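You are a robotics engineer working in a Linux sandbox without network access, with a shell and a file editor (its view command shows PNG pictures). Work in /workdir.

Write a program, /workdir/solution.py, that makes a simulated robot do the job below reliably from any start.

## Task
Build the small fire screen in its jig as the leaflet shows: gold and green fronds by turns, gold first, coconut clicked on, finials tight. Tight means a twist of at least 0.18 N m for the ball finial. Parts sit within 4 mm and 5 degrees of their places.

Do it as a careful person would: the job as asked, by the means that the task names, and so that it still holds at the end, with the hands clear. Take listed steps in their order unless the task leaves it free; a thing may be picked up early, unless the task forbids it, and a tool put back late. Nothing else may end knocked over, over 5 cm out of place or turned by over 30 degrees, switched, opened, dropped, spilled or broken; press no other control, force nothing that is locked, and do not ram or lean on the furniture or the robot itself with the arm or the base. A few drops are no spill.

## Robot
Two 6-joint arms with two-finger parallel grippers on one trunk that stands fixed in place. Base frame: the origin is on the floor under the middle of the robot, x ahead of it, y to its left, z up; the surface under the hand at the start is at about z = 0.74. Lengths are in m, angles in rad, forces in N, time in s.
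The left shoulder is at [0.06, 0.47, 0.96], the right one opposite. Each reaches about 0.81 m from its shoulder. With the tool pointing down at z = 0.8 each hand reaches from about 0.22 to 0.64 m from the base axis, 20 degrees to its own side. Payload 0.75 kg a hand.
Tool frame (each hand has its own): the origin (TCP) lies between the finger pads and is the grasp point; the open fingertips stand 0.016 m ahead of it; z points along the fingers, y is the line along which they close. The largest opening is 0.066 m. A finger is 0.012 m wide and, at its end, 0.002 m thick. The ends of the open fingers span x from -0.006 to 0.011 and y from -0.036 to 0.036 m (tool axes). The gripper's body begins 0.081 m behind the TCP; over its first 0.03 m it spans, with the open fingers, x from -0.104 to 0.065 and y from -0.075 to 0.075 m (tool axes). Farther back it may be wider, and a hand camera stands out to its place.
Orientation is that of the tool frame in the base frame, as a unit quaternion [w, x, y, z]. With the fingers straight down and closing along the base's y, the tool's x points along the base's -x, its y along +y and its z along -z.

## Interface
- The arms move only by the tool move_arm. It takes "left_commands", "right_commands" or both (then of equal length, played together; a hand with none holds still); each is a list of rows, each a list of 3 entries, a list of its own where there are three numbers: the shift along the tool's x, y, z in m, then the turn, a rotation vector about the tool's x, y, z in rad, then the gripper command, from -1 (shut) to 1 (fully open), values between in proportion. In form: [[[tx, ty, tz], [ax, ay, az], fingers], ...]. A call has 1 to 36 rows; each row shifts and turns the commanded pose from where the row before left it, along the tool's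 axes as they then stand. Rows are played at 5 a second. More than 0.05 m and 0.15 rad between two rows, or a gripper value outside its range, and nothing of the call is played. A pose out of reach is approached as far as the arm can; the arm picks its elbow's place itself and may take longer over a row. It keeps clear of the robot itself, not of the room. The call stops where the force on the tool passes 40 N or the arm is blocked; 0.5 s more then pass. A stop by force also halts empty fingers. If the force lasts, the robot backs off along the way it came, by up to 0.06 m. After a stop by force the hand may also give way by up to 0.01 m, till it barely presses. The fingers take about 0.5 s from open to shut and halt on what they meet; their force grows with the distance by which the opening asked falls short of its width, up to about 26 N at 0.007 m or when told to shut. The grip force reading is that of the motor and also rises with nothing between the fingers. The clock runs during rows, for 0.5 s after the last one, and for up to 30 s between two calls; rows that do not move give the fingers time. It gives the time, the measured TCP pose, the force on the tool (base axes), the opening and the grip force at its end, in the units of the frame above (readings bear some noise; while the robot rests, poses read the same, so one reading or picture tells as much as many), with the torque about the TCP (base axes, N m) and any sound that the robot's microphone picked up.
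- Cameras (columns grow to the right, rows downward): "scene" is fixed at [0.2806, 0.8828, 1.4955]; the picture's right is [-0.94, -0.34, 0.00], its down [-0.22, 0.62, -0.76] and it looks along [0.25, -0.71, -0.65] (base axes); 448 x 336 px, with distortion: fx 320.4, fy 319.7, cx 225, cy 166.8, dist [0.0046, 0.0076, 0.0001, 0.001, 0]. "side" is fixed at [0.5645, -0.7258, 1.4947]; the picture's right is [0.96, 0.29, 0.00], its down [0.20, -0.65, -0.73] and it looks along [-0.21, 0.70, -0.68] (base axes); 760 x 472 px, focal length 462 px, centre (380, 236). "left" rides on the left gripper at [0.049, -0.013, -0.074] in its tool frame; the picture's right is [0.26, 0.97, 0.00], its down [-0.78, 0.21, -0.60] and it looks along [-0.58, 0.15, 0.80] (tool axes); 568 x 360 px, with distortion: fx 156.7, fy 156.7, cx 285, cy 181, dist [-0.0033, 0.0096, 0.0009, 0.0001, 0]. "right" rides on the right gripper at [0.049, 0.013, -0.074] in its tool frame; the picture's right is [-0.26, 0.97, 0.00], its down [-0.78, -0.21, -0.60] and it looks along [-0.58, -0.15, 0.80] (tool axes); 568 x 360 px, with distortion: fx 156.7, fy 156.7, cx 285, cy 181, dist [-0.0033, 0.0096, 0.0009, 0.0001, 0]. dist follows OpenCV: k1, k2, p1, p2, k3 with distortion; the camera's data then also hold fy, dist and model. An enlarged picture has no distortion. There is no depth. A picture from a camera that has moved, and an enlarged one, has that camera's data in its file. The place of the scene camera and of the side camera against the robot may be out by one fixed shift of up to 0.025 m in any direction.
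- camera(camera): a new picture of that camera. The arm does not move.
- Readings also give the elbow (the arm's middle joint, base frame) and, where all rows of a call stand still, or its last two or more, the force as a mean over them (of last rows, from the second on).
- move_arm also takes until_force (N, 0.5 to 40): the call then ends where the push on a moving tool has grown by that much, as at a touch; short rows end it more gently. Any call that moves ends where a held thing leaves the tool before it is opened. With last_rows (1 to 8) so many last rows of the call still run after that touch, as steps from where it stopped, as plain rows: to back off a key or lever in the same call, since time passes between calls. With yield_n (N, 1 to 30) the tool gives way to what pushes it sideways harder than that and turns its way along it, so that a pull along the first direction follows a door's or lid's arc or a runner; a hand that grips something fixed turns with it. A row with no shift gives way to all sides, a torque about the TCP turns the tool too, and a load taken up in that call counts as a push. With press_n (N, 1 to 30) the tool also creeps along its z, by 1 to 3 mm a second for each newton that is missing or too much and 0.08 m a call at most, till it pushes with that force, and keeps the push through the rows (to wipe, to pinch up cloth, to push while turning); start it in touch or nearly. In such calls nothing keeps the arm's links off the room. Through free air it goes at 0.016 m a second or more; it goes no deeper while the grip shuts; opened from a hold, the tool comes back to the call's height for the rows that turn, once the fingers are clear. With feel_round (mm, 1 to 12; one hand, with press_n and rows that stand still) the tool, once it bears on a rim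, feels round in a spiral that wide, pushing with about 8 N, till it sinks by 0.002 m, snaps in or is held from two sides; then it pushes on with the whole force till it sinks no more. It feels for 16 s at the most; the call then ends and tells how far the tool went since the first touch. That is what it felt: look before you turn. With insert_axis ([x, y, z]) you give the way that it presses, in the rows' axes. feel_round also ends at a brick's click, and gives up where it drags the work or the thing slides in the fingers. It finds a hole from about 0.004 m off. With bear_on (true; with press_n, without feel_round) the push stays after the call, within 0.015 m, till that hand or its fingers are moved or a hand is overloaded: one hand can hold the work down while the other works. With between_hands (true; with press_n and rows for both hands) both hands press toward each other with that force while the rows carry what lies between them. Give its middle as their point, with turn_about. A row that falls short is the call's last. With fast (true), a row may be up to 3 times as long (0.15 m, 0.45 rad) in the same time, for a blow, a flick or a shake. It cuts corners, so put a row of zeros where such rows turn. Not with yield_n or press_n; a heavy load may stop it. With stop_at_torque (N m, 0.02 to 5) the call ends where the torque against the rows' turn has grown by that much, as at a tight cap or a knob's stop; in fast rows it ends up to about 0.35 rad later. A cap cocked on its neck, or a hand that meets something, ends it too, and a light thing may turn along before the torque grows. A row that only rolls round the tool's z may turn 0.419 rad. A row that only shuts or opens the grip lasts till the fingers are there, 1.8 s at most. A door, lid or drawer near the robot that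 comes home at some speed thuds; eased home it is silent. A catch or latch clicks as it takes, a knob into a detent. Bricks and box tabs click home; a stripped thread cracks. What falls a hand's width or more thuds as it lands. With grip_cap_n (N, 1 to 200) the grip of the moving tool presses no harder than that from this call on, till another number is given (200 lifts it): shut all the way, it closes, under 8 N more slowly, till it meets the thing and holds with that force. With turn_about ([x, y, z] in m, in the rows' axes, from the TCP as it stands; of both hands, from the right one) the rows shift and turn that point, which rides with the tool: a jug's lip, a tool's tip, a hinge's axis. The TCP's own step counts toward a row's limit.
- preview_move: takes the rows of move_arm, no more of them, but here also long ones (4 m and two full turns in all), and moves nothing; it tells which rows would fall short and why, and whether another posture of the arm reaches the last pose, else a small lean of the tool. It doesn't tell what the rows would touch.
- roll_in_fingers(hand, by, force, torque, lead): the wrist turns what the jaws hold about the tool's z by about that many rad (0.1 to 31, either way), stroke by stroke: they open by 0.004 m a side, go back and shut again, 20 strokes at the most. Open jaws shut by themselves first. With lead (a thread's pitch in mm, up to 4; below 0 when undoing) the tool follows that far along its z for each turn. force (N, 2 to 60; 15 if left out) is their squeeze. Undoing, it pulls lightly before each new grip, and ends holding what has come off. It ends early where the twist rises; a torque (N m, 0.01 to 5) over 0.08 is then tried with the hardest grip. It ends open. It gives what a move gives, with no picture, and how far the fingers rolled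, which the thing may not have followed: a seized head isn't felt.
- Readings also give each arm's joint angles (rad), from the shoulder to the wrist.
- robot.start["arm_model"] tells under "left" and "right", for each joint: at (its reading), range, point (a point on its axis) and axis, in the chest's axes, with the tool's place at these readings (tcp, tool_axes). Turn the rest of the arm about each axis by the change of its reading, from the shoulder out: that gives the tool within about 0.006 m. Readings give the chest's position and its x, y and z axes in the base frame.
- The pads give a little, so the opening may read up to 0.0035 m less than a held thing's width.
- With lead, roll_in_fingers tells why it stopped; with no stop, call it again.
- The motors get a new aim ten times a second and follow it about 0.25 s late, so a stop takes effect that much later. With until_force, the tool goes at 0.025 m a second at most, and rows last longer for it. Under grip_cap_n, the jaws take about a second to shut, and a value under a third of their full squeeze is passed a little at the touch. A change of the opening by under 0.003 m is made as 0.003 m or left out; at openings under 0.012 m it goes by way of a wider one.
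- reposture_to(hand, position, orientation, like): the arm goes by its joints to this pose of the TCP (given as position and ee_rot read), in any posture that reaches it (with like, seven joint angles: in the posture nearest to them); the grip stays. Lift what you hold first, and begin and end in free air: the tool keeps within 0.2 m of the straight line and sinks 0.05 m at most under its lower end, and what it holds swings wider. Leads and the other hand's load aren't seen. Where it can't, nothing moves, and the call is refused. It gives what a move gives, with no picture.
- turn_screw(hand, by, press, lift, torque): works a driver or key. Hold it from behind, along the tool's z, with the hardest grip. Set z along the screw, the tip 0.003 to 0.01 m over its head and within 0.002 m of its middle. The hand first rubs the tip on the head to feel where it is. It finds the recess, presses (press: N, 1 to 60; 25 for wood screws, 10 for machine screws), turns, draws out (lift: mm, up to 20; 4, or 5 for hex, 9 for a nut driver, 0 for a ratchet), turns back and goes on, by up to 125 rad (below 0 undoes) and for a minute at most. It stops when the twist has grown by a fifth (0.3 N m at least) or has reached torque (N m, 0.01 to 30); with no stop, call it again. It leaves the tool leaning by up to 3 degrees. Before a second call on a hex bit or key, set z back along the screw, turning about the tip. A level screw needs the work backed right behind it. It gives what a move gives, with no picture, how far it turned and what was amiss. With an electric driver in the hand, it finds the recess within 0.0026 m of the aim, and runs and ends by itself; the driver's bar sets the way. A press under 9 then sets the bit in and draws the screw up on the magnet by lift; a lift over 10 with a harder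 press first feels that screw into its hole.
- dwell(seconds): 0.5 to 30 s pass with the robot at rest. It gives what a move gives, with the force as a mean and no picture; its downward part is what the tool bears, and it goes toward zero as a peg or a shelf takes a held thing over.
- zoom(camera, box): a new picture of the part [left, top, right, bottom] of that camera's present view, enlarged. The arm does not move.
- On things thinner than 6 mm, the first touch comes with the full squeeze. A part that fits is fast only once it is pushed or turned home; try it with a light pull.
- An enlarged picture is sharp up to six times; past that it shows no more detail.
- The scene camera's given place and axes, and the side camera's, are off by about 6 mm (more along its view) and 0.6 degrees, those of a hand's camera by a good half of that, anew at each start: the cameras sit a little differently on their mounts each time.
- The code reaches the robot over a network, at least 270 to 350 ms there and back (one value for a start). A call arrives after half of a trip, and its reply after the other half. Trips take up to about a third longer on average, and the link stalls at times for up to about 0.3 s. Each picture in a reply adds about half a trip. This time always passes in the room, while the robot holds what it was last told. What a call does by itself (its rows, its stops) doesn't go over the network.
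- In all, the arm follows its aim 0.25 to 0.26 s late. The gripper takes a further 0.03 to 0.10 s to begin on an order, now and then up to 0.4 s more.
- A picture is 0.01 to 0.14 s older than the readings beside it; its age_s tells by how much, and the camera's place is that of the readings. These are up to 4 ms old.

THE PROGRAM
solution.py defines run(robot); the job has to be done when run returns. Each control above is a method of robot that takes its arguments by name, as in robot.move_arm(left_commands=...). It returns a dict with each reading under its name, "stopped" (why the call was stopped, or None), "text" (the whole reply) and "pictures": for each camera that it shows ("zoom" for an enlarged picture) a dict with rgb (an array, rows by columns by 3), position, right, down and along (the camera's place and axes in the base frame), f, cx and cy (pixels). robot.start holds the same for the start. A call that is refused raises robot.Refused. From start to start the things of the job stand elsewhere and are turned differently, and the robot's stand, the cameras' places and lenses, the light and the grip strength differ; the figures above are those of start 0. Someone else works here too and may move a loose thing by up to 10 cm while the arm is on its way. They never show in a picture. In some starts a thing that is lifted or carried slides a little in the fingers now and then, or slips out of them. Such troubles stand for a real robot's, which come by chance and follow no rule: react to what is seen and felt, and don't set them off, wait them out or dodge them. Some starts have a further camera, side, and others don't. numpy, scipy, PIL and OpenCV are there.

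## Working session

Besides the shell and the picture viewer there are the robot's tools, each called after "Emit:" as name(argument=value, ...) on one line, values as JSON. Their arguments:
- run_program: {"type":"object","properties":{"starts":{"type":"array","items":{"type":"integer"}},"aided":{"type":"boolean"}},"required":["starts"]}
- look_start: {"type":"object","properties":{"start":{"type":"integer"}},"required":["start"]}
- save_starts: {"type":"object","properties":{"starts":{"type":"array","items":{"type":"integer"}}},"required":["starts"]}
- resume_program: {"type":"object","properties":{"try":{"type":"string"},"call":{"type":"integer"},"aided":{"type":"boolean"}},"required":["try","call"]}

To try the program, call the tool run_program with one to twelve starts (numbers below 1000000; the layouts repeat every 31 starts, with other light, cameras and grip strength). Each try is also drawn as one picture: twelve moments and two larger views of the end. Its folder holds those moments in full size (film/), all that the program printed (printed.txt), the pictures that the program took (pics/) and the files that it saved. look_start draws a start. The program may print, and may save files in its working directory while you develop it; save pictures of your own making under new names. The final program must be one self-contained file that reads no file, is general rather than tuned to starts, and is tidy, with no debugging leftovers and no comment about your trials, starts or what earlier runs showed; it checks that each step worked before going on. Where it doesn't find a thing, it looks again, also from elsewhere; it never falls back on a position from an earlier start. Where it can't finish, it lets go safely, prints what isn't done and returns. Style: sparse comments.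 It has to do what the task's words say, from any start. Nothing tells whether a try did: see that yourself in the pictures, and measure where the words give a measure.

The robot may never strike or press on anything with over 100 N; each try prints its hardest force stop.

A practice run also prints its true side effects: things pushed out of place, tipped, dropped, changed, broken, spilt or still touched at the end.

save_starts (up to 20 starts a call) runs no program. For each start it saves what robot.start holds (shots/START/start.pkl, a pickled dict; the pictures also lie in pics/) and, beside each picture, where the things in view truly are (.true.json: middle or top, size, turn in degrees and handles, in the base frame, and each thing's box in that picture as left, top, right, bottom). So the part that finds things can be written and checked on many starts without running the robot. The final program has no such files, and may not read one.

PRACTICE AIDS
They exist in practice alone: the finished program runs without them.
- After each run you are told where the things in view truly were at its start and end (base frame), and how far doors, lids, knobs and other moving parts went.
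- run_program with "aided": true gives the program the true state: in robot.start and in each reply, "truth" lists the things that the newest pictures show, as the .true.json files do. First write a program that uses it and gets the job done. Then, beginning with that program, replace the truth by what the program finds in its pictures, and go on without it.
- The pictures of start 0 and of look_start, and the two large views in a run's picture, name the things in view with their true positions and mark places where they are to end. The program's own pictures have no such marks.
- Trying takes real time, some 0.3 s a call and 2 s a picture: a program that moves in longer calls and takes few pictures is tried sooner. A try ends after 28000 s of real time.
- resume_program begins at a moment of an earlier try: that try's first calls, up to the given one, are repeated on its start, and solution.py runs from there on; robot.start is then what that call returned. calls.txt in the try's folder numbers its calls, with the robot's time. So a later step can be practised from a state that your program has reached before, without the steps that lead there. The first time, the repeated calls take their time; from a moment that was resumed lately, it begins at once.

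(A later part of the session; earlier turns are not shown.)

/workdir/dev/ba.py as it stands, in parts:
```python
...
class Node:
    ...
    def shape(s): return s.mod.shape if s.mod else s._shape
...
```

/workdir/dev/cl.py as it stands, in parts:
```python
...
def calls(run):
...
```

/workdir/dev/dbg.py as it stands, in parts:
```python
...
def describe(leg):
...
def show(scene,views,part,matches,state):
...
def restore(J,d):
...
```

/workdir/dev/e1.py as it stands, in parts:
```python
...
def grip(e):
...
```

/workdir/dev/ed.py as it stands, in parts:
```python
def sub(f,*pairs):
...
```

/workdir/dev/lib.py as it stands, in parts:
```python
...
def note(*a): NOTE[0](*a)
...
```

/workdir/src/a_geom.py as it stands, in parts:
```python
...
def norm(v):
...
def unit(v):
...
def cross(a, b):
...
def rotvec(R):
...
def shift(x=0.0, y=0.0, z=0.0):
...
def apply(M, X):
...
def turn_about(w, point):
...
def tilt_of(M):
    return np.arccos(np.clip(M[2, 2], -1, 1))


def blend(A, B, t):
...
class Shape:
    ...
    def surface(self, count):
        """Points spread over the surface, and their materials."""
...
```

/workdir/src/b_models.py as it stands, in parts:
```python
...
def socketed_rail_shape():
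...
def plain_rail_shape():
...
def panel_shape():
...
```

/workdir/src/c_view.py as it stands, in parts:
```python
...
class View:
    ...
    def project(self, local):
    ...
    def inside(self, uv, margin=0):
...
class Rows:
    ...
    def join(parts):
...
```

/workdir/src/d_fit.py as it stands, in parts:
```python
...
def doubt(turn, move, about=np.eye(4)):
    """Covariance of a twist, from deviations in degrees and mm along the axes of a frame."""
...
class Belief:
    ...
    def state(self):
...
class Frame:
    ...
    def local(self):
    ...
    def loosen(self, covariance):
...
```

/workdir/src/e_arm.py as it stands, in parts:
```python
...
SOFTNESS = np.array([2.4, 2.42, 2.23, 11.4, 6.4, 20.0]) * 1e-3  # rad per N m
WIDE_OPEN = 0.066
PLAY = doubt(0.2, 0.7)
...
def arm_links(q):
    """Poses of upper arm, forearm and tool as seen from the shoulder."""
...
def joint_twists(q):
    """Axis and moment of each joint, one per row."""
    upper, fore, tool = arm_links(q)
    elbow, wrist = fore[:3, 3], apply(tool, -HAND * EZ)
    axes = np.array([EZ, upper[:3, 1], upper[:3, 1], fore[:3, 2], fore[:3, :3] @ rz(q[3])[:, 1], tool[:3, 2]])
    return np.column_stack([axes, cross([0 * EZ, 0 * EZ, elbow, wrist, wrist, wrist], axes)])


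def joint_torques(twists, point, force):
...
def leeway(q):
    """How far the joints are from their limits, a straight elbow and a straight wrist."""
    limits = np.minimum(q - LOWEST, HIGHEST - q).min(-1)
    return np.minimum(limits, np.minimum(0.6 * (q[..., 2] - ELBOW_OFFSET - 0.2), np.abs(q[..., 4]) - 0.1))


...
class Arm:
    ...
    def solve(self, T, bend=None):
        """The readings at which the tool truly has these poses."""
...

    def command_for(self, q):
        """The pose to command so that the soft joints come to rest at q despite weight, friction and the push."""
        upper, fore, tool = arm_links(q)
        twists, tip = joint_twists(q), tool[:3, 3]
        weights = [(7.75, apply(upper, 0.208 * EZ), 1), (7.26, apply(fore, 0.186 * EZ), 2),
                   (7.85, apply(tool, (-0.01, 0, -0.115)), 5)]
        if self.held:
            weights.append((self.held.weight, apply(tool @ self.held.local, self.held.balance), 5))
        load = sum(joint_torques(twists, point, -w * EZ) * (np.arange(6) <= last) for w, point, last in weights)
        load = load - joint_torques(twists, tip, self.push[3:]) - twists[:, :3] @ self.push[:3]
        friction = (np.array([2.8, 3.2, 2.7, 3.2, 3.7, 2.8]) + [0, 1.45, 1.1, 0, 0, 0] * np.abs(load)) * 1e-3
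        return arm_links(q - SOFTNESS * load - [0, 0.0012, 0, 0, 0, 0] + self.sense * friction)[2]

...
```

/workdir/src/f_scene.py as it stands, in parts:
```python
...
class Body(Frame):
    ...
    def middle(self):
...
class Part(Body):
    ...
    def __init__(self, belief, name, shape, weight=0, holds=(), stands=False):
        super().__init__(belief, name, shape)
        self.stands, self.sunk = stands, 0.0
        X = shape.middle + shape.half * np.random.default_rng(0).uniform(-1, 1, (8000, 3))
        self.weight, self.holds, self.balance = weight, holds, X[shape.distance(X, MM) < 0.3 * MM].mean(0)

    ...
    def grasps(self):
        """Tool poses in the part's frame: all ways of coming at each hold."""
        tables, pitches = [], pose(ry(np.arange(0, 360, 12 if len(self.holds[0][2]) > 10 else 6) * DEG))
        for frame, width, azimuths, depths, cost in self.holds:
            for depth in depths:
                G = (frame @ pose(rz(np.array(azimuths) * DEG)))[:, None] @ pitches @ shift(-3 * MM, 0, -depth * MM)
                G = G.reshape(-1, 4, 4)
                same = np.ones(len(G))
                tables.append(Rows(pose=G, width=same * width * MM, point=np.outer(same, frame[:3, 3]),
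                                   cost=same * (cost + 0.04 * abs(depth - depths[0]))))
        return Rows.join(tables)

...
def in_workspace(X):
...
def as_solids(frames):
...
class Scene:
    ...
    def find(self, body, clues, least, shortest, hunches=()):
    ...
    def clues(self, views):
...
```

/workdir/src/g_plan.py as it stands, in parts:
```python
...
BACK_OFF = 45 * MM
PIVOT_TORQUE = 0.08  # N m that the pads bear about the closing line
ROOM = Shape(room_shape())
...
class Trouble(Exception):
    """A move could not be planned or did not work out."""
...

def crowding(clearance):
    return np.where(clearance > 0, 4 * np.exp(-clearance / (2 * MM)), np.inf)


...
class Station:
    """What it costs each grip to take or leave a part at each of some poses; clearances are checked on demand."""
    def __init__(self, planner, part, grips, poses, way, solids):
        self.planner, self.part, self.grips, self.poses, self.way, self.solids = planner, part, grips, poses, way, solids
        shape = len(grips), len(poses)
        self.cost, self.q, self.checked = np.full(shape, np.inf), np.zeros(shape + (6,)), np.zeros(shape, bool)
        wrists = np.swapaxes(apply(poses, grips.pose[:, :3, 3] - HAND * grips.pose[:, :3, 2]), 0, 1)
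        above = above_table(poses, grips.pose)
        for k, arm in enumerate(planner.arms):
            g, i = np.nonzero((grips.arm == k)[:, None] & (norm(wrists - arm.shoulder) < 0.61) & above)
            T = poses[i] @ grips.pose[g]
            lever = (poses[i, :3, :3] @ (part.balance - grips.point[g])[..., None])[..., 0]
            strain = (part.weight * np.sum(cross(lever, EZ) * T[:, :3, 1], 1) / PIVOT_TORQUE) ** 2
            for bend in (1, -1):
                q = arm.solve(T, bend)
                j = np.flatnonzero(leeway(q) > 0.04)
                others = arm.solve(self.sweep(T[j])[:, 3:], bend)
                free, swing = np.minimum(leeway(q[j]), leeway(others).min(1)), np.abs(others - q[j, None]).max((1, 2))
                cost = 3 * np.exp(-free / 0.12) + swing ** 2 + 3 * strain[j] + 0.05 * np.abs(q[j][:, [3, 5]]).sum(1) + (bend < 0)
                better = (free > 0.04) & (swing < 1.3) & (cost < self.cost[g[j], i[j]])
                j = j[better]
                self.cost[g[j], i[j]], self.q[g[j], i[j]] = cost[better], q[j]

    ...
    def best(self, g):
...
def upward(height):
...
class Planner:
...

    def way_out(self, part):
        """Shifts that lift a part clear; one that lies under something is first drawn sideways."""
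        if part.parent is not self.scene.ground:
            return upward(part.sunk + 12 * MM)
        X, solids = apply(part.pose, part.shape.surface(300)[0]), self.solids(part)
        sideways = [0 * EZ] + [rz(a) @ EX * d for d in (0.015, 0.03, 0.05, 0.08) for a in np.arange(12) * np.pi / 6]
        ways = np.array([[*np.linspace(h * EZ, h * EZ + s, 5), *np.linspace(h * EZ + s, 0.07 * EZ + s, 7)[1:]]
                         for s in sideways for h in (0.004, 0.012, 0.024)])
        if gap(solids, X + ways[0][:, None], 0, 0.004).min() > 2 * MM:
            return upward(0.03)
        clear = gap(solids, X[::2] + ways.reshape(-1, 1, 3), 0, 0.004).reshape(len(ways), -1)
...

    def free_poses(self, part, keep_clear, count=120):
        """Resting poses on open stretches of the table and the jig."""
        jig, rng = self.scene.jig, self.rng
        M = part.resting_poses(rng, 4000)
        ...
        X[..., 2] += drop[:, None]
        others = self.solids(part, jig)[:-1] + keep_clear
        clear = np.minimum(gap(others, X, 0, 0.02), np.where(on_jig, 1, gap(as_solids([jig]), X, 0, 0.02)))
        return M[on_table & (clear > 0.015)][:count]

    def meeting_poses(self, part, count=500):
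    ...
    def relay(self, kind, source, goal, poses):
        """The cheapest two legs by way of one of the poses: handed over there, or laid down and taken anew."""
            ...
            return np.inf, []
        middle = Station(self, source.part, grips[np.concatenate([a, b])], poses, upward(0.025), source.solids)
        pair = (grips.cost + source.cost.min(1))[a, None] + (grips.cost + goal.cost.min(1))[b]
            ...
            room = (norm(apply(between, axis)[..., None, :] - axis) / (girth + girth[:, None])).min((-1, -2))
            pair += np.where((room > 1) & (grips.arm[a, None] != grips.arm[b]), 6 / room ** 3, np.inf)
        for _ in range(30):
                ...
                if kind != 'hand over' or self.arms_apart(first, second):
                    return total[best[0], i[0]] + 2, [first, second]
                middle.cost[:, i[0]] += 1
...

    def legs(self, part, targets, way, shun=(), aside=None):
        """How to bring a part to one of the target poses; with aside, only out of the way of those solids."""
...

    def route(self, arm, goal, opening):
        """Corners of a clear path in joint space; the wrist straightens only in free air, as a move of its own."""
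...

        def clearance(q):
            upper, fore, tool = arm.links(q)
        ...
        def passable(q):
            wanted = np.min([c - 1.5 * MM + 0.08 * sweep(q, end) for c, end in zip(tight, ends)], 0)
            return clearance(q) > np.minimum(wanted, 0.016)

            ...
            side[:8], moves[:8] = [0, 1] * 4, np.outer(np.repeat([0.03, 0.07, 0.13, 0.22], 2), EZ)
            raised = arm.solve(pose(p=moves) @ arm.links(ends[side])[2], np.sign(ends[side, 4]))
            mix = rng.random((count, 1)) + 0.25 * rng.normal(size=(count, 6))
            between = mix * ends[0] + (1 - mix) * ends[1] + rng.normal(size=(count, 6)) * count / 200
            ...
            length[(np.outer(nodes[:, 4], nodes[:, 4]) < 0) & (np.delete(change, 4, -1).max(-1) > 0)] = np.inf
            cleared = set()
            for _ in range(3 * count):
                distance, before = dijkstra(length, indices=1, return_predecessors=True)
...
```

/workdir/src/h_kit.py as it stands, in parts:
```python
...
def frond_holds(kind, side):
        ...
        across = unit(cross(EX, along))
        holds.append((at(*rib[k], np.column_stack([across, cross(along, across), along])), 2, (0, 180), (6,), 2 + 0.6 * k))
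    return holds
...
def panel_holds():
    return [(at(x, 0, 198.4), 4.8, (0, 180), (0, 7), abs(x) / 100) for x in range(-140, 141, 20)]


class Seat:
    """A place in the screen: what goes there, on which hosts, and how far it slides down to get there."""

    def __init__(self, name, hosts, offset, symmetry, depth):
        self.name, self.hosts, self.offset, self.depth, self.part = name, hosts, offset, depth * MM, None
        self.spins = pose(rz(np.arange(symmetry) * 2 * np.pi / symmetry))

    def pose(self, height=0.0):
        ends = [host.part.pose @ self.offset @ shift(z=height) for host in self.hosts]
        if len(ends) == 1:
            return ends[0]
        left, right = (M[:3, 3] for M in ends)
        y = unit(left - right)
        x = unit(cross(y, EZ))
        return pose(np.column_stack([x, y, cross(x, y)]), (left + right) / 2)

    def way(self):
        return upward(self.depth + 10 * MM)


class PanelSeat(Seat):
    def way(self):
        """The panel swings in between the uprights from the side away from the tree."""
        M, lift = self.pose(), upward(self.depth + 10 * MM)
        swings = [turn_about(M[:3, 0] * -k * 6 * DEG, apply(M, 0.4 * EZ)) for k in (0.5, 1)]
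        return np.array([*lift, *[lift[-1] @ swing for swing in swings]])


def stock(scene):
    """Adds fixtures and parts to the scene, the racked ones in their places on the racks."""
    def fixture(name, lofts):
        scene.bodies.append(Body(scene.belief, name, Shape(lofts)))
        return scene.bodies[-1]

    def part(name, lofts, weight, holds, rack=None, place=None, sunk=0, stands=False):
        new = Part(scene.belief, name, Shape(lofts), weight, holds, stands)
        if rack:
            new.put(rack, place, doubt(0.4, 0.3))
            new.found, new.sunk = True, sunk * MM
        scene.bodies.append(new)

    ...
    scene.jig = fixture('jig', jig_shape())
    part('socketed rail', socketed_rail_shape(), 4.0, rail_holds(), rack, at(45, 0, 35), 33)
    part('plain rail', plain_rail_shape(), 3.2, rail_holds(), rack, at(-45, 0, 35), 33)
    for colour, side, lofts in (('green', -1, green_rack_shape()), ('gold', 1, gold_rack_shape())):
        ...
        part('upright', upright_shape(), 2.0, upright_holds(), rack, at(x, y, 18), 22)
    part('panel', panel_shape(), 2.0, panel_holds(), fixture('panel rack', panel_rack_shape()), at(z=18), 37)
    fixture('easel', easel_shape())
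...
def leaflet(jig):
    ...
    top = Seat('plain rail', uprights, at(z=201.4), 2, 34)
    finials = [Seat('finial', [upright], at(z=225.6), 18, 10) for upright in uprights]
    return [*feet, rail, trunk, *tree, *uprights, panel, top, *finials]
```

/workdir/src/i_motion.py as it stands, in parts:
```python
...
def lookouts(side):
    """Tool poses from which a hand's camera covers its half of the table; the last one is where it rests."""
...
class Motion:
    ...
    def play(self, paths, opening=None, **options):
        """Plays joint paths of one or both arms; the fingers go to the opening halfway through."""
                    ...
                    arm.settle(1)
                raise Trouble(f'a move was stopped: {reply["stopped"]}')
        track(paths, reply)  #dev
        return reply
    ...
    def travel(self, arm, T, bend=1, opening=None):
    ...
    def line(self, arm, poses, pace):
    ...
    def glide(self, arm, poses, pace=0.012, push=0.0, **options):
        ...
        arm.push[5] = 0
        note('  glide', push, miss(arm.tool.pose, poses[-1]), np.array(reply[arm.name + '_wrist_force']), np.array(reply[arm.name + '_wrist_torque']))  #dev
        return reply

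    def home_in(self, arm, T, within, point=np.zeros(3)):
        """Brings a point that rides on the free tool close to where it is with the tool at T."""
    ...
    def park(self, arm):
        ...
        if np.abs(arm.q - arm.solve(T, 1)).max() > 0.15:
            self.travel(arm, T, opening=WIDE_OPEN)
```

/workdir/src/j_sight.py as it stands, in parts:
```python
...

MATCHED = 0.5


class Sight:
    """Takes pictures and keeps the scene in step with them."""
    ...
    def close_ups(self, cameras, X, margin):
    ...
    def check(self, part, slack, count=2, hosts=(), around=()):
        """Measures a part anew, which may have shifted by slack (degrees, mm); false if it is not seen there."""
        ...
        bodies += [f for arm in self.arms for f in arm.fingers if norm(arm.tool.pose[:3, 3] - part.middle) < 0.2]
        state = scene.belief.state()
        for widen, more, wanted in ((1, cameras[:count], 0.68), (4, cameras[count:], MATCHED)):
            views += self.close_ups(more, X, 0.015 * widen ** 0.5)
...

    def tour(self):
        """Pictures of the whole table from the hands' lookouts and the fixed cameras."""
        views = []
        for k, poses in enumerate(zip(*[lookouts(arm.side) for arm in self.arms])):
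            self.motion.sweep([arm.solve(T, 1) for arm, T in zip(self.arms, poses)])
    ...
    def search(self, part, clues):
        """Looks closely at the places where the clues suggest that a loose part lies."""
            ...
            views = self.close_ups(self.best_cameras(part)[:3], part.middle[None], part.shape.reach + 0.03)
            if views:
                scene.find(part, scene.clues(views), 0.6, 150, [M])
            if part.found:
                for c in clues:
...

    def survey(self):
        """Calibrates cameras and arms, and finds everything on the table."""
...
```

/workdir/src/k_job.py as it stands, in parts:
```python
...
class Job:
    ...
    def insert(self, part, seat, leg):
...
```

View /workdir/v/a.png

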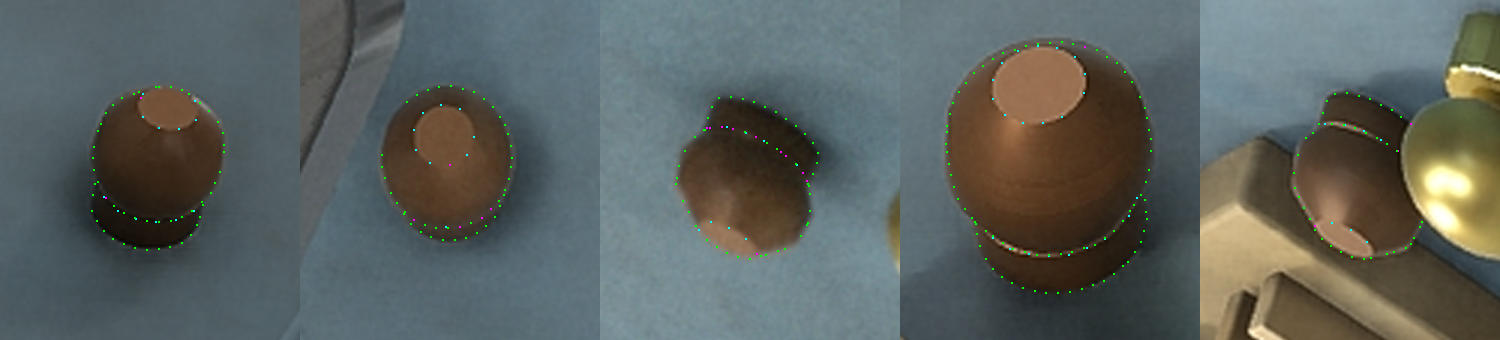

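```bash
cd /workdir/src; cat ../dev/ed.py; cat > /tmp/e.py <<'E'
from ed import sub
sub('a_geom','np.clip(M[2, 2], -1, 1)','np.clip(M[..., 2, 2], -1, 1)')
sub('e_arm','WIDE_OPEN = 0.066','''LINK_WEIGHTS = [(7.75, (0, 0, 0.208, 1)), (7.26, (0, 0, 0.186, 1)), (7.85, (-0.01, 0, -0.115, 1))]
LIFT_LIMIT = 11.7  # N m of load beyond which the shoulder can be lowered but not raised
WIDE_OPEN = 0.066''',
'np.abs(q[..., 4]) - 0.1))','''np.abs(q[..., 4]) - 0.2))


def shoulder_load(q, weight, point):
    """Torque on the shoulder from the arm and from a weight at this point of the tool's frame."""
    links = arm_links(q)
    moment = sum(w * M[..., :2, :] @ centre for (w, centre), M in zip(LINK_WEIGHTS, links))
    moment = moment + weight * ((links[2][..., :2, :3] @ point[..., None])[..., 0] + links[2][..., :2, 3])
    return moment[..., 0] * np.cos(q[..., 0]) + moment[..., 1] * np.sin(q[..., 0])''',
'''        upper, fore, tool = arm_links(q)
        twists, tip = joint_twists(q), tool[:3, 3]
        weights = [(7.75, apply(upper, 0.208 * EZ), 1), (7.26, apply(fore, 0.186 * EZ), 2),
                   (7.85, apply(tool, (-0.01, 0, -0.115)), 5)]
''','''        links, twists = arm_links(q), joint_twists(q)
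        tool, tip = links[2], links[2][:3, 3]
        weights = [(w, M[:3] @ centre, last) for (w, centre), M, last in zip(LINK_WEIGHTS, links, (1, 2, 5))]
''',
'''    def command_for(self, q):''','''    def overloaded(self, q):
        weight, point = (self.held.weight, apply(self.held.local, self.held.balance)) if self.held else (0, EZ)
        return shoulder_load(q, weight, point) > LIFT_LIMIT

    def command_for(self, q):''')
sub('f_scene','''        tables, pitches = [], pose(ry(np.arange(0, 360, 12 if len(self.holds[0][2]) > 10 else 6) * DEG))
        for frame, width, azimuths, depths, cost in self.holds:
''','''        tables = []
        for frame, width, azimuths, depths, cost in self.holds:
            pitches = pose(ry(np.arange(0, 360, 12 if len(azimuths) > 10 else 6 if len(azimuths) > 2 else 3) * DEG))
''','self.stands, self.sunk = stands, 0.0','self.stands, self.sunk = stands, 0.0\n        self.laying_cost = 2 if name in (\'foot\', \'trunk\') else 40')
sub('h_kit',"), 2, (0, 180), (6,), 2 + 0.6 * k))","), 5, (0, 180), (6,), 2 + 0.6 * k))",
"for x in range(-140, 141, 20)]","for x in (-140, -30, -20, -10, 0, 10, 20, 30, 140)]",
"socketed_rail_shape(), 4.0","socketed_rail_shape(), 4.2","plain_rail_shape(), 3.2","plain_rail_shape(), 3.1","panel_shape(), 2.0","panel_shape(), 5.8",
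('class Seat:','def stock'),'''class Seat:
    """A place in the screen: what goes there, on which hosts, and how far it slides down to get there."""

    def __init__(self, name, hosts, offset, symmetry, depth):
        self.name, self.hosts, self.offset, self.depth, self.part = name, hosts, offset, depth * MM, None
        self.spins = pose(rz(np.arange(symmetry) * 2 * np.pi / symmetry))

    def pose(self, height=0.0):
        ends = [(host.part.pose if host.part else host.pose()) @ self.offset @ shift(z=height) for host in self.hosts]
        if len(ends) == 1:
            return ends[0]
        left, right = (M[:3, 3] for M in ends)
        y = unit(left - right)
        x = unit(cross(y, EZ))
        return pose(np.column_stack([x, y, cross(x, y)]), (left + right) / 2)

    def targets(self):
        return self.pose() @ self.spins

    def approach(self):
        """Moves of the seated part to the poses by which it comes, the nearest first."""
        return np.array([shift(-8 * MM * (len(self.hosts) - 1), 0, self.depth + 10 * MM)])

    def way(self):
        """All moves of the seated part that the hand must be able to make."""
        return np.concatenate([upward(self.depth + 3 * MM), self.approach()])

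    def misfit(self, M):
        """Height of a pose above the seat, its distance from the seat's axis, and its turn."""
        D = inv(self.pose()) @ M
        return D[2, 3], norm(D[:2, 3]), tilt_of(D) if len(self.spins) > 2 else norm(rotvec(D @ self.spins)).min()


class PanelSeat(Seat):
    def targets(self):
        """The panel may lean toward the robot where the arm would not reach otherwise."""
        return np.concatenate([self.pose() @ pose(rx(-lean * DEG)) @ self.spins for lean in range(10)])

    def approach(self):
        """The panel slides in between the left upright and the tree, and then turns into line."""
        pivot = apply(self.pose(), 0.04 * EX)
        turns = [shift(z=self.depth + lift * MM) @ turn_about(yaw * DEG * EZ, pivot) for yaw, lift in ((7, 9), (20, 35))]
        return np.array(turns + [pose(p=rz(20 * DEG) @ EY * d) @ turns[-1] for d in (0.05, 0.12, 0.2, 0.31)])


class FinialSeat(Seat):
    def way(self):
        strokes = [turn_about(a * DEG * EZ, self.pose()[:3, 3]) for a in (18, 36, 18, 0, -18, -36)]
        return np.concatenate([super().way(), strokes])


''',"finials = [Seat(","finials = [FinialSeat(")
sub('g_plan',
'''def crowding(clearance):''','''def strain(weight, lever, T):
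    """How hard a weight at this lever, given in the tool's frame, twists the pads; 1 is all that they bear."""
    return np.sum((weight * cross(lever, T[..., 2, :3]) / PIVOT_TORQUE) ** 2, -1)


def crowding(clearance):''',
'PIVOT_TORQUE = 0.08  # N m that the pads bear about the closing line',"PIVOT_TORQUE = np.array([0.3, 0.08, 0.3])  # N m that the pads bear about the tool's axes",
'''            lever = (poses[i, :3, :3] @ (part.balance - grips.point[g])[..., None])[..., 0]
            strain = (part.weight * np.sum(cross(lever, EZ) * T[:, :3, 1], 1) / PIVOT_TORQUE) ** 2
''','''            lever = ((part.balance - grips.point[g])[:, None] @ grips.pose[g, :3, :3])[:, 0]
''',
'''                free, swing = np.minimum(leeway(q[j]), leeway(others).min(1)), np.abs(others - q[j, None]).max((1, 2))
                cost = 3 * np.exp(-free / 0.12) + swing ** 2 + 3 * strain[j] + 0.05 * np.abs(q[j][:, [3, 5]]).sum(1) + (bend < 0)
''','''                free = np.minimum(leeway(q[j]), leeway(others).min(1))
                swing = np.abs(np.diff(np.insert(others, 1, q[j], 1), axis=1)).max((1, 2))
                cost = 3 * np.exp(-free / 0.12) + swing ** 2 + 0.05 * np.abs(q[j][:, [3, 5]]).sum(1) + (bend < 0)
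                cost += 3 * strain(part.weight, lever[j], T[j])
                cost += 3 * np.clip(shoulder_load(q[j], part.weight, lever[j]) - LIFT_LIMIT + 0.4, 0, 0.8)
''',
"6 / room ** 3","6 / np.maximum(room, 1) ** 3",
"upward(0.025), source.solids)","upward(0.025), goal.solids)",
"return total[best[0], i[0]] + 2, [first, second]","return total[best[0], i[0]] + (4 if kind == 'hand over' else source.part.laying_cost), [first, second]",
('    def legs(self','    def route'),'''    def legs(self, part, seat, shun=(), coming=(), aside=False):
        """Cost and legs of bringing a part to a seat past the coming solids, or first aside from them."""
        grips, solids, targets = self.grips(part), self.solids(part), seat.targets()
        for G in shun:
            D = inv(G) @ grips.pose[1:]
            grips.cost[1:] += 3 * np.exp(-norm(rotvec(D)) / 0.4 - norm(D[:, :3, 3]) / 0.02)
        held, later = grips.taken[0], [*solids, *coming]
        around = solids if aside else later
        source = Station(self, part, grips, part.pose[None], upward(0.01) if held else self.way_out(part, around), around)
        if held:
            source.cost[:, 0], source.checked[:] = np.where(grips.taken, 0, np.inf), True
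        goal, plans = Station(self, part, grips, targets, seat.way(), later), [(np.inf, [])]
        goal.cost += tilt_of(inv(targets[0]) @ targets) / DEG
        for _ in range(0 if aside else 40):
            total = grips.cost + source.cost.min(1) + goal.cost.min(1)
            g = np.argsort(total)[:min(50, np.isfinite(total).sum())]
            if len(g) == 0:
                break
            if source.check(*source.best(g)) & goal.check(*goal.best(g)):
                plans.append((total[g[0]], [Leg('fit', source, source.best(g[0]), goal, *goal.best(g[0]))]))
                break
        if plans[-1][0] > (40 if part.weight > 3 else 9):
            spots = self.free_poses(part, coming)
            if not aside:
                plans.append(self.relay('hand over', source, goal, self.meeting_poses(part)))
            if min(cost for cost, _ in plans) > part.laying_cost + 4:
                plans.append(self.relay('lay down', source, goal, spots))
            if np.isinf([cost for cost, _ in plans]).all() and np.isfinite(goal.cost).any():
                cost, legs = self.relay('lay down', source, source, spots)
                plans.append((cost + 20, legs))
        note('plan', part.name, np.array([c for c, _ in plans[1:]]), [describe(leg) for leg in min(plans, key=lambda plan: plan[0])[1]])  #dev
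        return min(plans, key=lambda plan: plan[0])

''',
'def way_out(self, part):','def way_out(self, part, solids):',
'X, solids = apply(part.pose, part.shape.surface(300)[0]), self.solids(part)','X = apply(part.pose, part.shape.surface(300)[0])',
'def free_poses(self, part, keep_clear, count=120):','def free_poses(self, part, coming, count=120):',
'''        others = self.solids(part, jig)[:-1] + keep_clear
        clear = np.minimum(gap(others, X, 0, 0.02), np.where(on_jig, 1, gap(as_solids([jig]), X, 0, 0.02)))
''','''        clear = np.minimum(gap(self.solids(part, jig)[:-1], X, 0, 0.02), np.where(on_jig, 1, gap(as_solids([jig]), X, 0, 0.02)))
        clear = np.minimum(clear, gap(coming, X, 0.04, 0.02))
''',
'''        def clearance(q):''','''        def twist(q):
            held = arm.held
            return strain(held.weight, held.local[:3, :3] @ (held.balance - arm.grip.point), arm.links(q)[2]) if held else 0 * q[:, 0]

        def clearance(q):''',
'return clearance(q) > np.minimum(wanted, 0.016)','return (clearance(q) > np.minimum(wanted, 0.016)) & (twist(q) < twist(ends).max() + 1.5)',
'''            raised = arm.solve(pose(p=moves) @ arm.links(ends[side])[2], np.sign(ends[side, 4]))
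''','''            share = np.where(np.arange(count) < 0.7 * count, side, rng.random(count))
            along = np.array([blend(*arm.links(ends)[2], t) for t in share])
            raised = arm.solve(pose(p=moves) @ along, np.sign(ends[side, 4]))
''',
'''            cleared = set()
''','''            length += 50 * (arm.overloaded(nodes) & (nodes[:, 1, None] < nodes[:, 1]))
            cleared = set()
''')
sub('i_motion',
'''                raise Trouble(f'a move was stopped: {reply["stopped"]}')
''','''                if options and 'torque' in reply['stopped']:
                    break
                raise Trouble(f'a move was stopped: {reply["stopped"]}')
''',
'''    def home_in(self''','''    def press(self, arm, force):
        """Bears down with this force where the tool stands."""
        arm.sense = np.clip(joint_torques(joint_twists(arm.q), arm_links(arm.q)[2][:3, 3], -20 * EZ), -1, 1)
        arm.push[5] = -force
        reply = self.play({arm: [arm.q] * 4})
        note('  press', force, arm.tool.pose[:3, 3] * 1e3, np.array(reply[arm.name + '_wrist_force']), sounds(reply))  #dev
        arm.push[5] = 0
        return reply

    def home_in(self''',
"np.array(reply[arm.name + '_wrist_torque']))  #dev","np.array(reply[arm.name + '_wrist_torque']), sounds(reply))  #dev",
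"self.travel(arm, T, opening=WIDE_OPEN)","self.travel(arm, T, opening=None if arm.held else WIDE_OPEN)")
sub('j_sight','MATCHED = 0.5\n\n\n','',
('        state = scene.belief.state()\n        for widen','    def tour'),'''        state, trials, arm = scene.belief.state(), [], next((arm for arm in self.arms if arm.held is part), None)

        def attempt(start, *widths):
            scene.belief.restore(state)
            scene.belief.values[part.slot] = start @ part.local
            for k in widths:
                part.loosen(k ** 2 * doubt(*slack, shift(*part.balance)))
                matches = scene.fit(views, bodies, 24 * k)
            show(scene, views, part, matches, state)  #dev
            share, length = matches[part]
            trials.append((share * (length > 80), scene.belief.state()))
            return trials[-1][0] > 0.7

        views += self.close_ups(cameras[:count], X, 0.015)
        if attempt(np.eye(4), 1):
            return True
        views += self.close_ups(cameras[count:], X, 0.03)
        trials.clear()
        pivots = [turn_about(a * DEG * EY, 8 * MM * EZ) for a in ((0, 15, -15, 35, -35, 60, -60) if arm else (0,))]
        if attempt(np.eye(4), 1) or any(attempt(pivot, 4, 1) for pivot in pivots):
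            return True
        share, outcome = max(trials, key=lambda trial: trial[0])
        scene.belief.restore(outcome if share > 0.55 else state)
        return share > 0.55

''',
'''            if views:
                scene.find(part, scene.clues(views), 0.6, 150, [M])
''','''            if views:
                scene.find(part, scene.clues(views), 0.65, 150, [shift(*part.middle[:2], TABLE_Z) if part.stands else M])
''',
'''    def survey(self):''','''    def areas(self, spots):
        """Enlarged pictures of these stretches of the table, from each camera that faces them."""
        return [view for spot in spots for camera, lens in self.lenses.items()
                if lens.inside(lens.project(apply(inv(self.frame(camera).pose), spot)))
                for view in self.close_ups([camera], spot + 0.14 * np.array([EX, EY, -EX, -EY]), 0.03)]

    def hunt(self, part):
        """Seeks a lost part near its last place, then all over the table, then from other sides."""
        scene, last = self.scene, np.append(part.middle[:2], TABLE_Z)
        table = apply(scene.jig.pose, [(x, y, 0) for x in (-0.17, 0.07) for y in (-0.5, -0.25, 0, 0.25, 0.5)])
        part.found = False
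        for stage in range(0 if in_workspace(last) else 1, 4):
            for arm in self.arms:
                if stage < 2 or arm.held:
                    self.motion.park(arm)
                else:
                    self.motion.travel(arm, lookouts(arm.side)[stage - 2])
            self.search(part, scene.clues(self.areas(table if stage else [last])))
            if part.found:
                return
        raise Trouble(f'the {part.name} cannot be found')

    def survey(self):''',
'''        for k, poses in enumerate(zip(*[lookouts(arm.side) for arm in self.arms])):''','''        for poses in zip(*[lookouts(arm.side) for arm in self.arms]):''')
E
PYTHONPATH=../dev python /tmp/e.py; cat >> ../dev/dbg.py <<'E'
def sounds(reply): return ' '.join(l for l in reply['text'].split('\n') if not re.match('left_|right_|chest|time_s|$',l) and 'picture' not in l)[:110]
E
python - <<'E'
import sys,re,glob,collections; sys.path.insert(0,'/workdir/dev')
from cl import calls
C=collections.Counter(); K=collections.Counter()
for d in glob.glob('/workdir/runs/010_*'):
    for c in calls(d.split('/')[-1]):
        for l in c['r'].get('text','').split('\n'):
            if not re.match('left_|right_|chest|time_s|$',l): C[re.sub(r'[\d.]+','#',l)[:90]]+=1
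        K.update(k for k in c['r'] if not re.match('left_|right_|chest',k))
print(C.most_common(14),K)
E
```

```text
def sub(f,*pairs):
    f='/workdir/src/'+f+'.py' if '/' not in f else f; s=open(f).read()
    for a,b in zip(pairs[::2],pairs[1::2]):
        if isinstance(a,tuple):
            i=s.index(a[0]); j=s.index(a[1],i+1) if a[1] else len(s); s=s[:i]+b+s[j:]
        else:
            assert a in s,('missing',a); s=s.replace(a,b)
    open(f,'w').write(s)
[('# times; it has an f, cx and cy of its own', 536), ("left joints allow a turn about the tool's z of: [#, -#]", 332), ("right joints allow a turn about the tool's z of: [#, -#]", 242), ('stops so far: #', 54), ('stopped in row # (left hand): the arm was blocked; the commanded pose is now the measured ', 3)] Counter({'stopped': 1121, 'text': 1121, 'truth': 1121, 'pictures': 1121, 'time_s': 585, "left joints allow a turn about the tool's z of": 332, "right joints allow a turn about the tool's z of": 242, '1.01 times; it has an f, cx and cy of its own': 59, '5.97 times; it has an f, cx and cy of its own': 57, 'stops so far': 54, '5.93 times; it has an f, cx and cy of its own': 39, '5.95 times; it has an f, cx and cy of its own': 34, '5.94 times; it has an f, cx and cy of its own': 32, '5.98 times; it has an f, cx and cy of its own': 24, '1.20 times; it has an f, cx and cy of its own': 9, '1.22 times; it has an f, cx and cy of its own': 8, '1.93 times; it has an f, cx and cy of its own': 8, '1.34 times; it has an f, cx and cy of its own': 6, '6.03 times; it has an f, cx and cy of its own': 6, '1.53 times; it has an f, cx and cy of its own': 6, 'arm_model': 4, '0.99 times; it has an f, cx and cy of its own': 4, '1.00 times; it has an f, cx and cy of its own': 4, '1.39 times; it has an f, cx and cy of its own': 4, '1.21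 times; it has an f, cx and cy of its own': 4, '1.94 times; it has an f, cx and cy of its own': 4, '1.45 times; it has an f, cx and cy of its own': 4, '4.06 times; it has an f, cx and cy of its own': 4, '1.19 times; it has an f, cx and cy of its own': 3, '4.45 times; it has an f, cx and cy of its own': 3, '4.66 times; it has an f, cx and cy of its own': 3, '5.07 times; it has an f, cx and cy of its own': 3, '4.67 times; it has an f, cx and cy of its own': 3, '3.86 times; it has an f, cx and cy of its own': 3, '1.44 times; it has an f, cx and cy of its own': 3, '4.10 times; it has an f, cx and cy of its own': 3, '3.47 times; it has an f, cx and cy of its own': 3, '1.95 times; it has an f, cx and cy of its own': 3, '2.40 times; it has an f, cx and cy of its own': 3, '1.80 times; it has an f, cx and cy of its own': 3, '1.91 times; it has an f, cx and cy of its own': 3, '4.37 times; it has an f, cx and cy of its own': 2, '6.05 times; it has an f, cx and cy of its own': 2, '1.92 times; it has an f, cx and cy of its own': 2, '2.01 times; it has an f, cx and cy of its own': 2, '1.71 times; it has an f, cx and cy of its own': 2, '1.54 times; it has an f, cx and cy of its own': 2, '5.96 times; it has an f, cx and cy of its own': 2, '1.23 times; it has an f, cx and cy of its own': 2, '1.47 times; it has an f, cx and cy of its own': 2, '1.64 times; it has an f, cx and cy of its own': 2, '4.87 times; it has an f, cx and cy of its own': 2, '5.25 times; it has an f, cx and cy of its own': 2, '4.09 times; it has an f, cx and cy of its own': 2, '5.41 times; it has an f, cx and cy of its own': 2, '3.78 times; it has an f, cx and cy of its own': 2, '5.92 times; it has an f, cx and cy of its own': 2, '2.30 times; it has an f, cx and cy of its own': 2, '2.88 times; it has an f, cx and cy of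 its own': 2, '4.68 times; it has an f, cx and cy of its own': 2, '1.40 times; it has an f, cx and cy of its own': 2, '1.50 times; it has an f, cx and cy of its own': 2, '2.39 times; it has an f, cx and cy of its own': 2, '3.37 times; it has an f, cx and cy of its own': 2, '2.05 times; it has an f, cx and cy of its own': 2, '2.54 times; it has an f, cx and cy of its own': 2, '3.46 times; it has an f, cx and cy of its own': 2, '4.25 times; it has an f, cx and cy of its own': 2, '1.31 times; it has an f, cx and cy of its own': 2, '5.24 times; it has an f, cx and cy of its own': 2, '2.64 times; it has an f, cx and cy of its own': 2, '3.19 times; it has an f, cx and cy of its own': 2, '3.73 times; it has an f, cx and cy of its own': 2, '5.62 times; it has an f, cx and cy of its own': 1, '2.92 times; it has an f, cx and cy of its own': 1, '3.38 times; it has an f, cx and cy of its own': 1, '6.06 times; it has an f, cx and cy of its own': 1, '2.78 times; it has an f, cx and cy of its own': 1, '1.70 times; it has an f, cx and cy of its own': 1, '1.98 times; it has an f, cx and cy of its own': 1, '2.02 times; it has an f, cx and cy of its own': 1, '5.43 times; it has an f, cx and cy of its own': 1, '4.90 times; it has an f, cx and cy of its own': 1, '4.92 times; it has an f, cx and cy of its own': 1, '4.93 times; it has an f, cx and cy of its own': 1, '4.21 times; it has an f, cx and cy of its own': 1, '1.66 times; it has an f, cx and cy of its own': 1, '1.29 times; it has an f, cx and cy of its own': 1, '1.32 times; it has an f, cx and cy of its own': 1, '5.67 times; it has an f, cx and cy of its own': 1, '5.19 times; it has an f, cx and cy of its own': 1, '1.38 times; it has an f, cx and cy of its own': 1, '1.41 times; it has an f, cx and cy of its own': 1, '1.25 times; it has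 an f, cx and cy of its own': 1, '4.95 times; it has an f, cx and cy of its own': 1, '1.85 times; it has an f, cx and cy of its own': 1, '1.76 times; it has an f, cx and cy of its own': 1, '3.75 times; it has an f, cx and cy of its own': 1, 'stopped in row 6 (left hand)': 1, '3.63 times; it has an f, cx and cy of its own': 1, '4.31 times; it has an f, cx and cy of its own': 1, 'stopped in row 5 (left hand)': 1, '3.17 times; it has an f, cx and cy of its own': 1, '4.56 times; it has an f, cx and cy of its own': 1, '4.29 times; it has an f, cx and cy of its own': 1, '3.12 times; it has an f, cx and cy of its own': 1, '4.22 times; it has an f, cx and cy of its own': 1, '6.07 times; it has an f, cx and cy of its own': 1, '1.77 times; it has an f, cx and cy of its own': 1, '1.28 times; it has an f, cx and cy of its own': 1, '2.37 times; it has an f, cx and cy of its own': 1, '2.29 times; it has an f, cx and cy of its own': 1, '2.73 times; it has an f, cx and cy of its own': 1, '3.34 times; it has an f, cx and cy of its own': 1, '2.75 times; it has an f, cx and cy of its own': 1, '2.86 times; it has an f, cx and cy of its own': 1, '3.68 times; it has an f, cx and cy of its own': 1, '1.58 times; it has an f, cx and cy of its own': 1, '4.15 times; it has an f, cx and cy of its own': 1, '1.61 times; it has an f, cx and cy of its own': 1, '1.65 times; it has an f, cx and cy of its own': 1, '4.69 times; it has an f, cx and cy of its own': 1, '5.66 times; it has an f, cx and cy of its own': 1, '1.51 times; it has an f, cx and cy of its own': 1, '2.34 times; it has an f, cx and cy of its own': 1, '1.90 times; it has an f, cx and cy of its own': 1, '5.89 times; it has an f, cx and cy of its own': 1, '4.81 times; it has an f, cx and cy of its own': 1, '4.33 times; it has an f, cx and cy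 of its own': 1, '5.99 times; it has an f, cx and cy of its own': 1, '1.12 times; it has an f, cx and cy of its own': 1, '1.11 times; it has an f, cx and cy of its own': 1, '2.08 times; it has an f, cx and cy of its own': 1, '2.04 times; it has an f, cx and cy of its own': 1, '2.83 times; it has an f, cx and cy of its own': 1, '2.81 times; it has an f, cx and cy of its own': 1, '2.79 times; it has an f, cx and cy of its own': 1, '4.63 times; it has an f, cx and cy of its own': 1, '3.58 times; it has an f, cx and cy of its own': 1, '1.60 times; it has an f, cx and cy of its own': 1, '1.82 times; it has an f, cx and cy of its own': 1, '1.33 times; it has an f, cx and cy of its own': 1, '4.34 times; it has an f, cx and cy of its own': 1, '1.09 times; it has an f, cx and cy of its own': 1, '1.35 times; it has an f, cx and cy of its own': 1, '2.35 times; it has an f, cx and cy of its own': 1, '2.38 times; it has an f, cx and cy of its own': 1, '1.78 times; it has an f, cx and cy of its own': 1, '5.44 times; it has an f, cx and cy of its own': 1, '1.79 times; it has an f, cx and cy of its own': 1, '2.43 times; it has an f, cx and cy of its own': 1, '2.09 times; it has an f, cx and cy of its own': 1, '4.88 times; it has an f, cx and cy of its own': 1, '4.48 times; it has an f, cx and cy of its own': 1, '3.16 times; it has an f, cx and cy of its own': 1, '5.02 times; it has an f, cx and cy of its own': 1, '3.59 times; it has an f, cx and cy of its own': 1, '6.00 times; it has an f, cx and cy of its own': 1, '1.74 times; it has an f, cx and cy of its own': 1, '2.70 times; it has an f, cx and cy of its own': 1, '4.58 times; it has an f, cx and cy of its own': 1, '3.65 times; it has an f, cx and cy of its own': 1, '4.27 times; it has an f, cx and cy of its own': 1, '1.67 times; it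 has an f, cx and cy of its own': 1, '1.24 times; it has an f, cx and cy of its own': 1, '1.36 times; it has an f, cx and cy of its own': 1, '1.17 times; it has an f, cx and cy of its own': 1, '5.28 times; it has an f, cx and cy of its own': 1, '3.82 times; it has an f, cx and cy of its own': 1, '5.55 times; it has an f, cx and cy of its own': 1, '4.72 times; it has an f, cx and cy of its own': 1, '4.52 times; it has an f, cx and cy of its own': 1, '3.14 times; it has an f, cx and cy of its own': 1, '3.05 times; it has an f, cx and cy of its own': 1, '5.46 times; it has an f, cx and cy of its own': 1, '3.13 times; it has an f, cx and cy of its own': 1, '2.99 times; it has an f, cx and cy of its own': 1, 'stopped in row 4 (left hand)': 1, '3.10 times; it has an f, cx and cy of its own': 1, '2.97 times; it has an f, cx and cy of its own': 1, '3.28 times; it has an f, cx and cy of its own': 1, '5.32 times; it has an f, cx and cy of its own': 1, '3.33 times; it has an f, cx and cy of its own': 1, '3.32 times; it has an f, cx and cy of its own': 1, '3.29 times; it has an f, cx and cy of its own': 1, '1.84 times; it has an f, cx and cy of its own': 1, '5.59 times; it has an f, cx and cy of its own': 1, '1.46 times; it has an f, cx and cy of its own': 1, '4.03 times; it has an f, cx and cy of its own': 1, '1.57 times; it has an f, cx and cy of its own': 1, '3.90 times; it has an f, cx and cy of its own': 1, '3.60 times; it has an f, cx and cy of its own': 1, '3.61 times; it has an f, cx and cy of its own': 1})
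```

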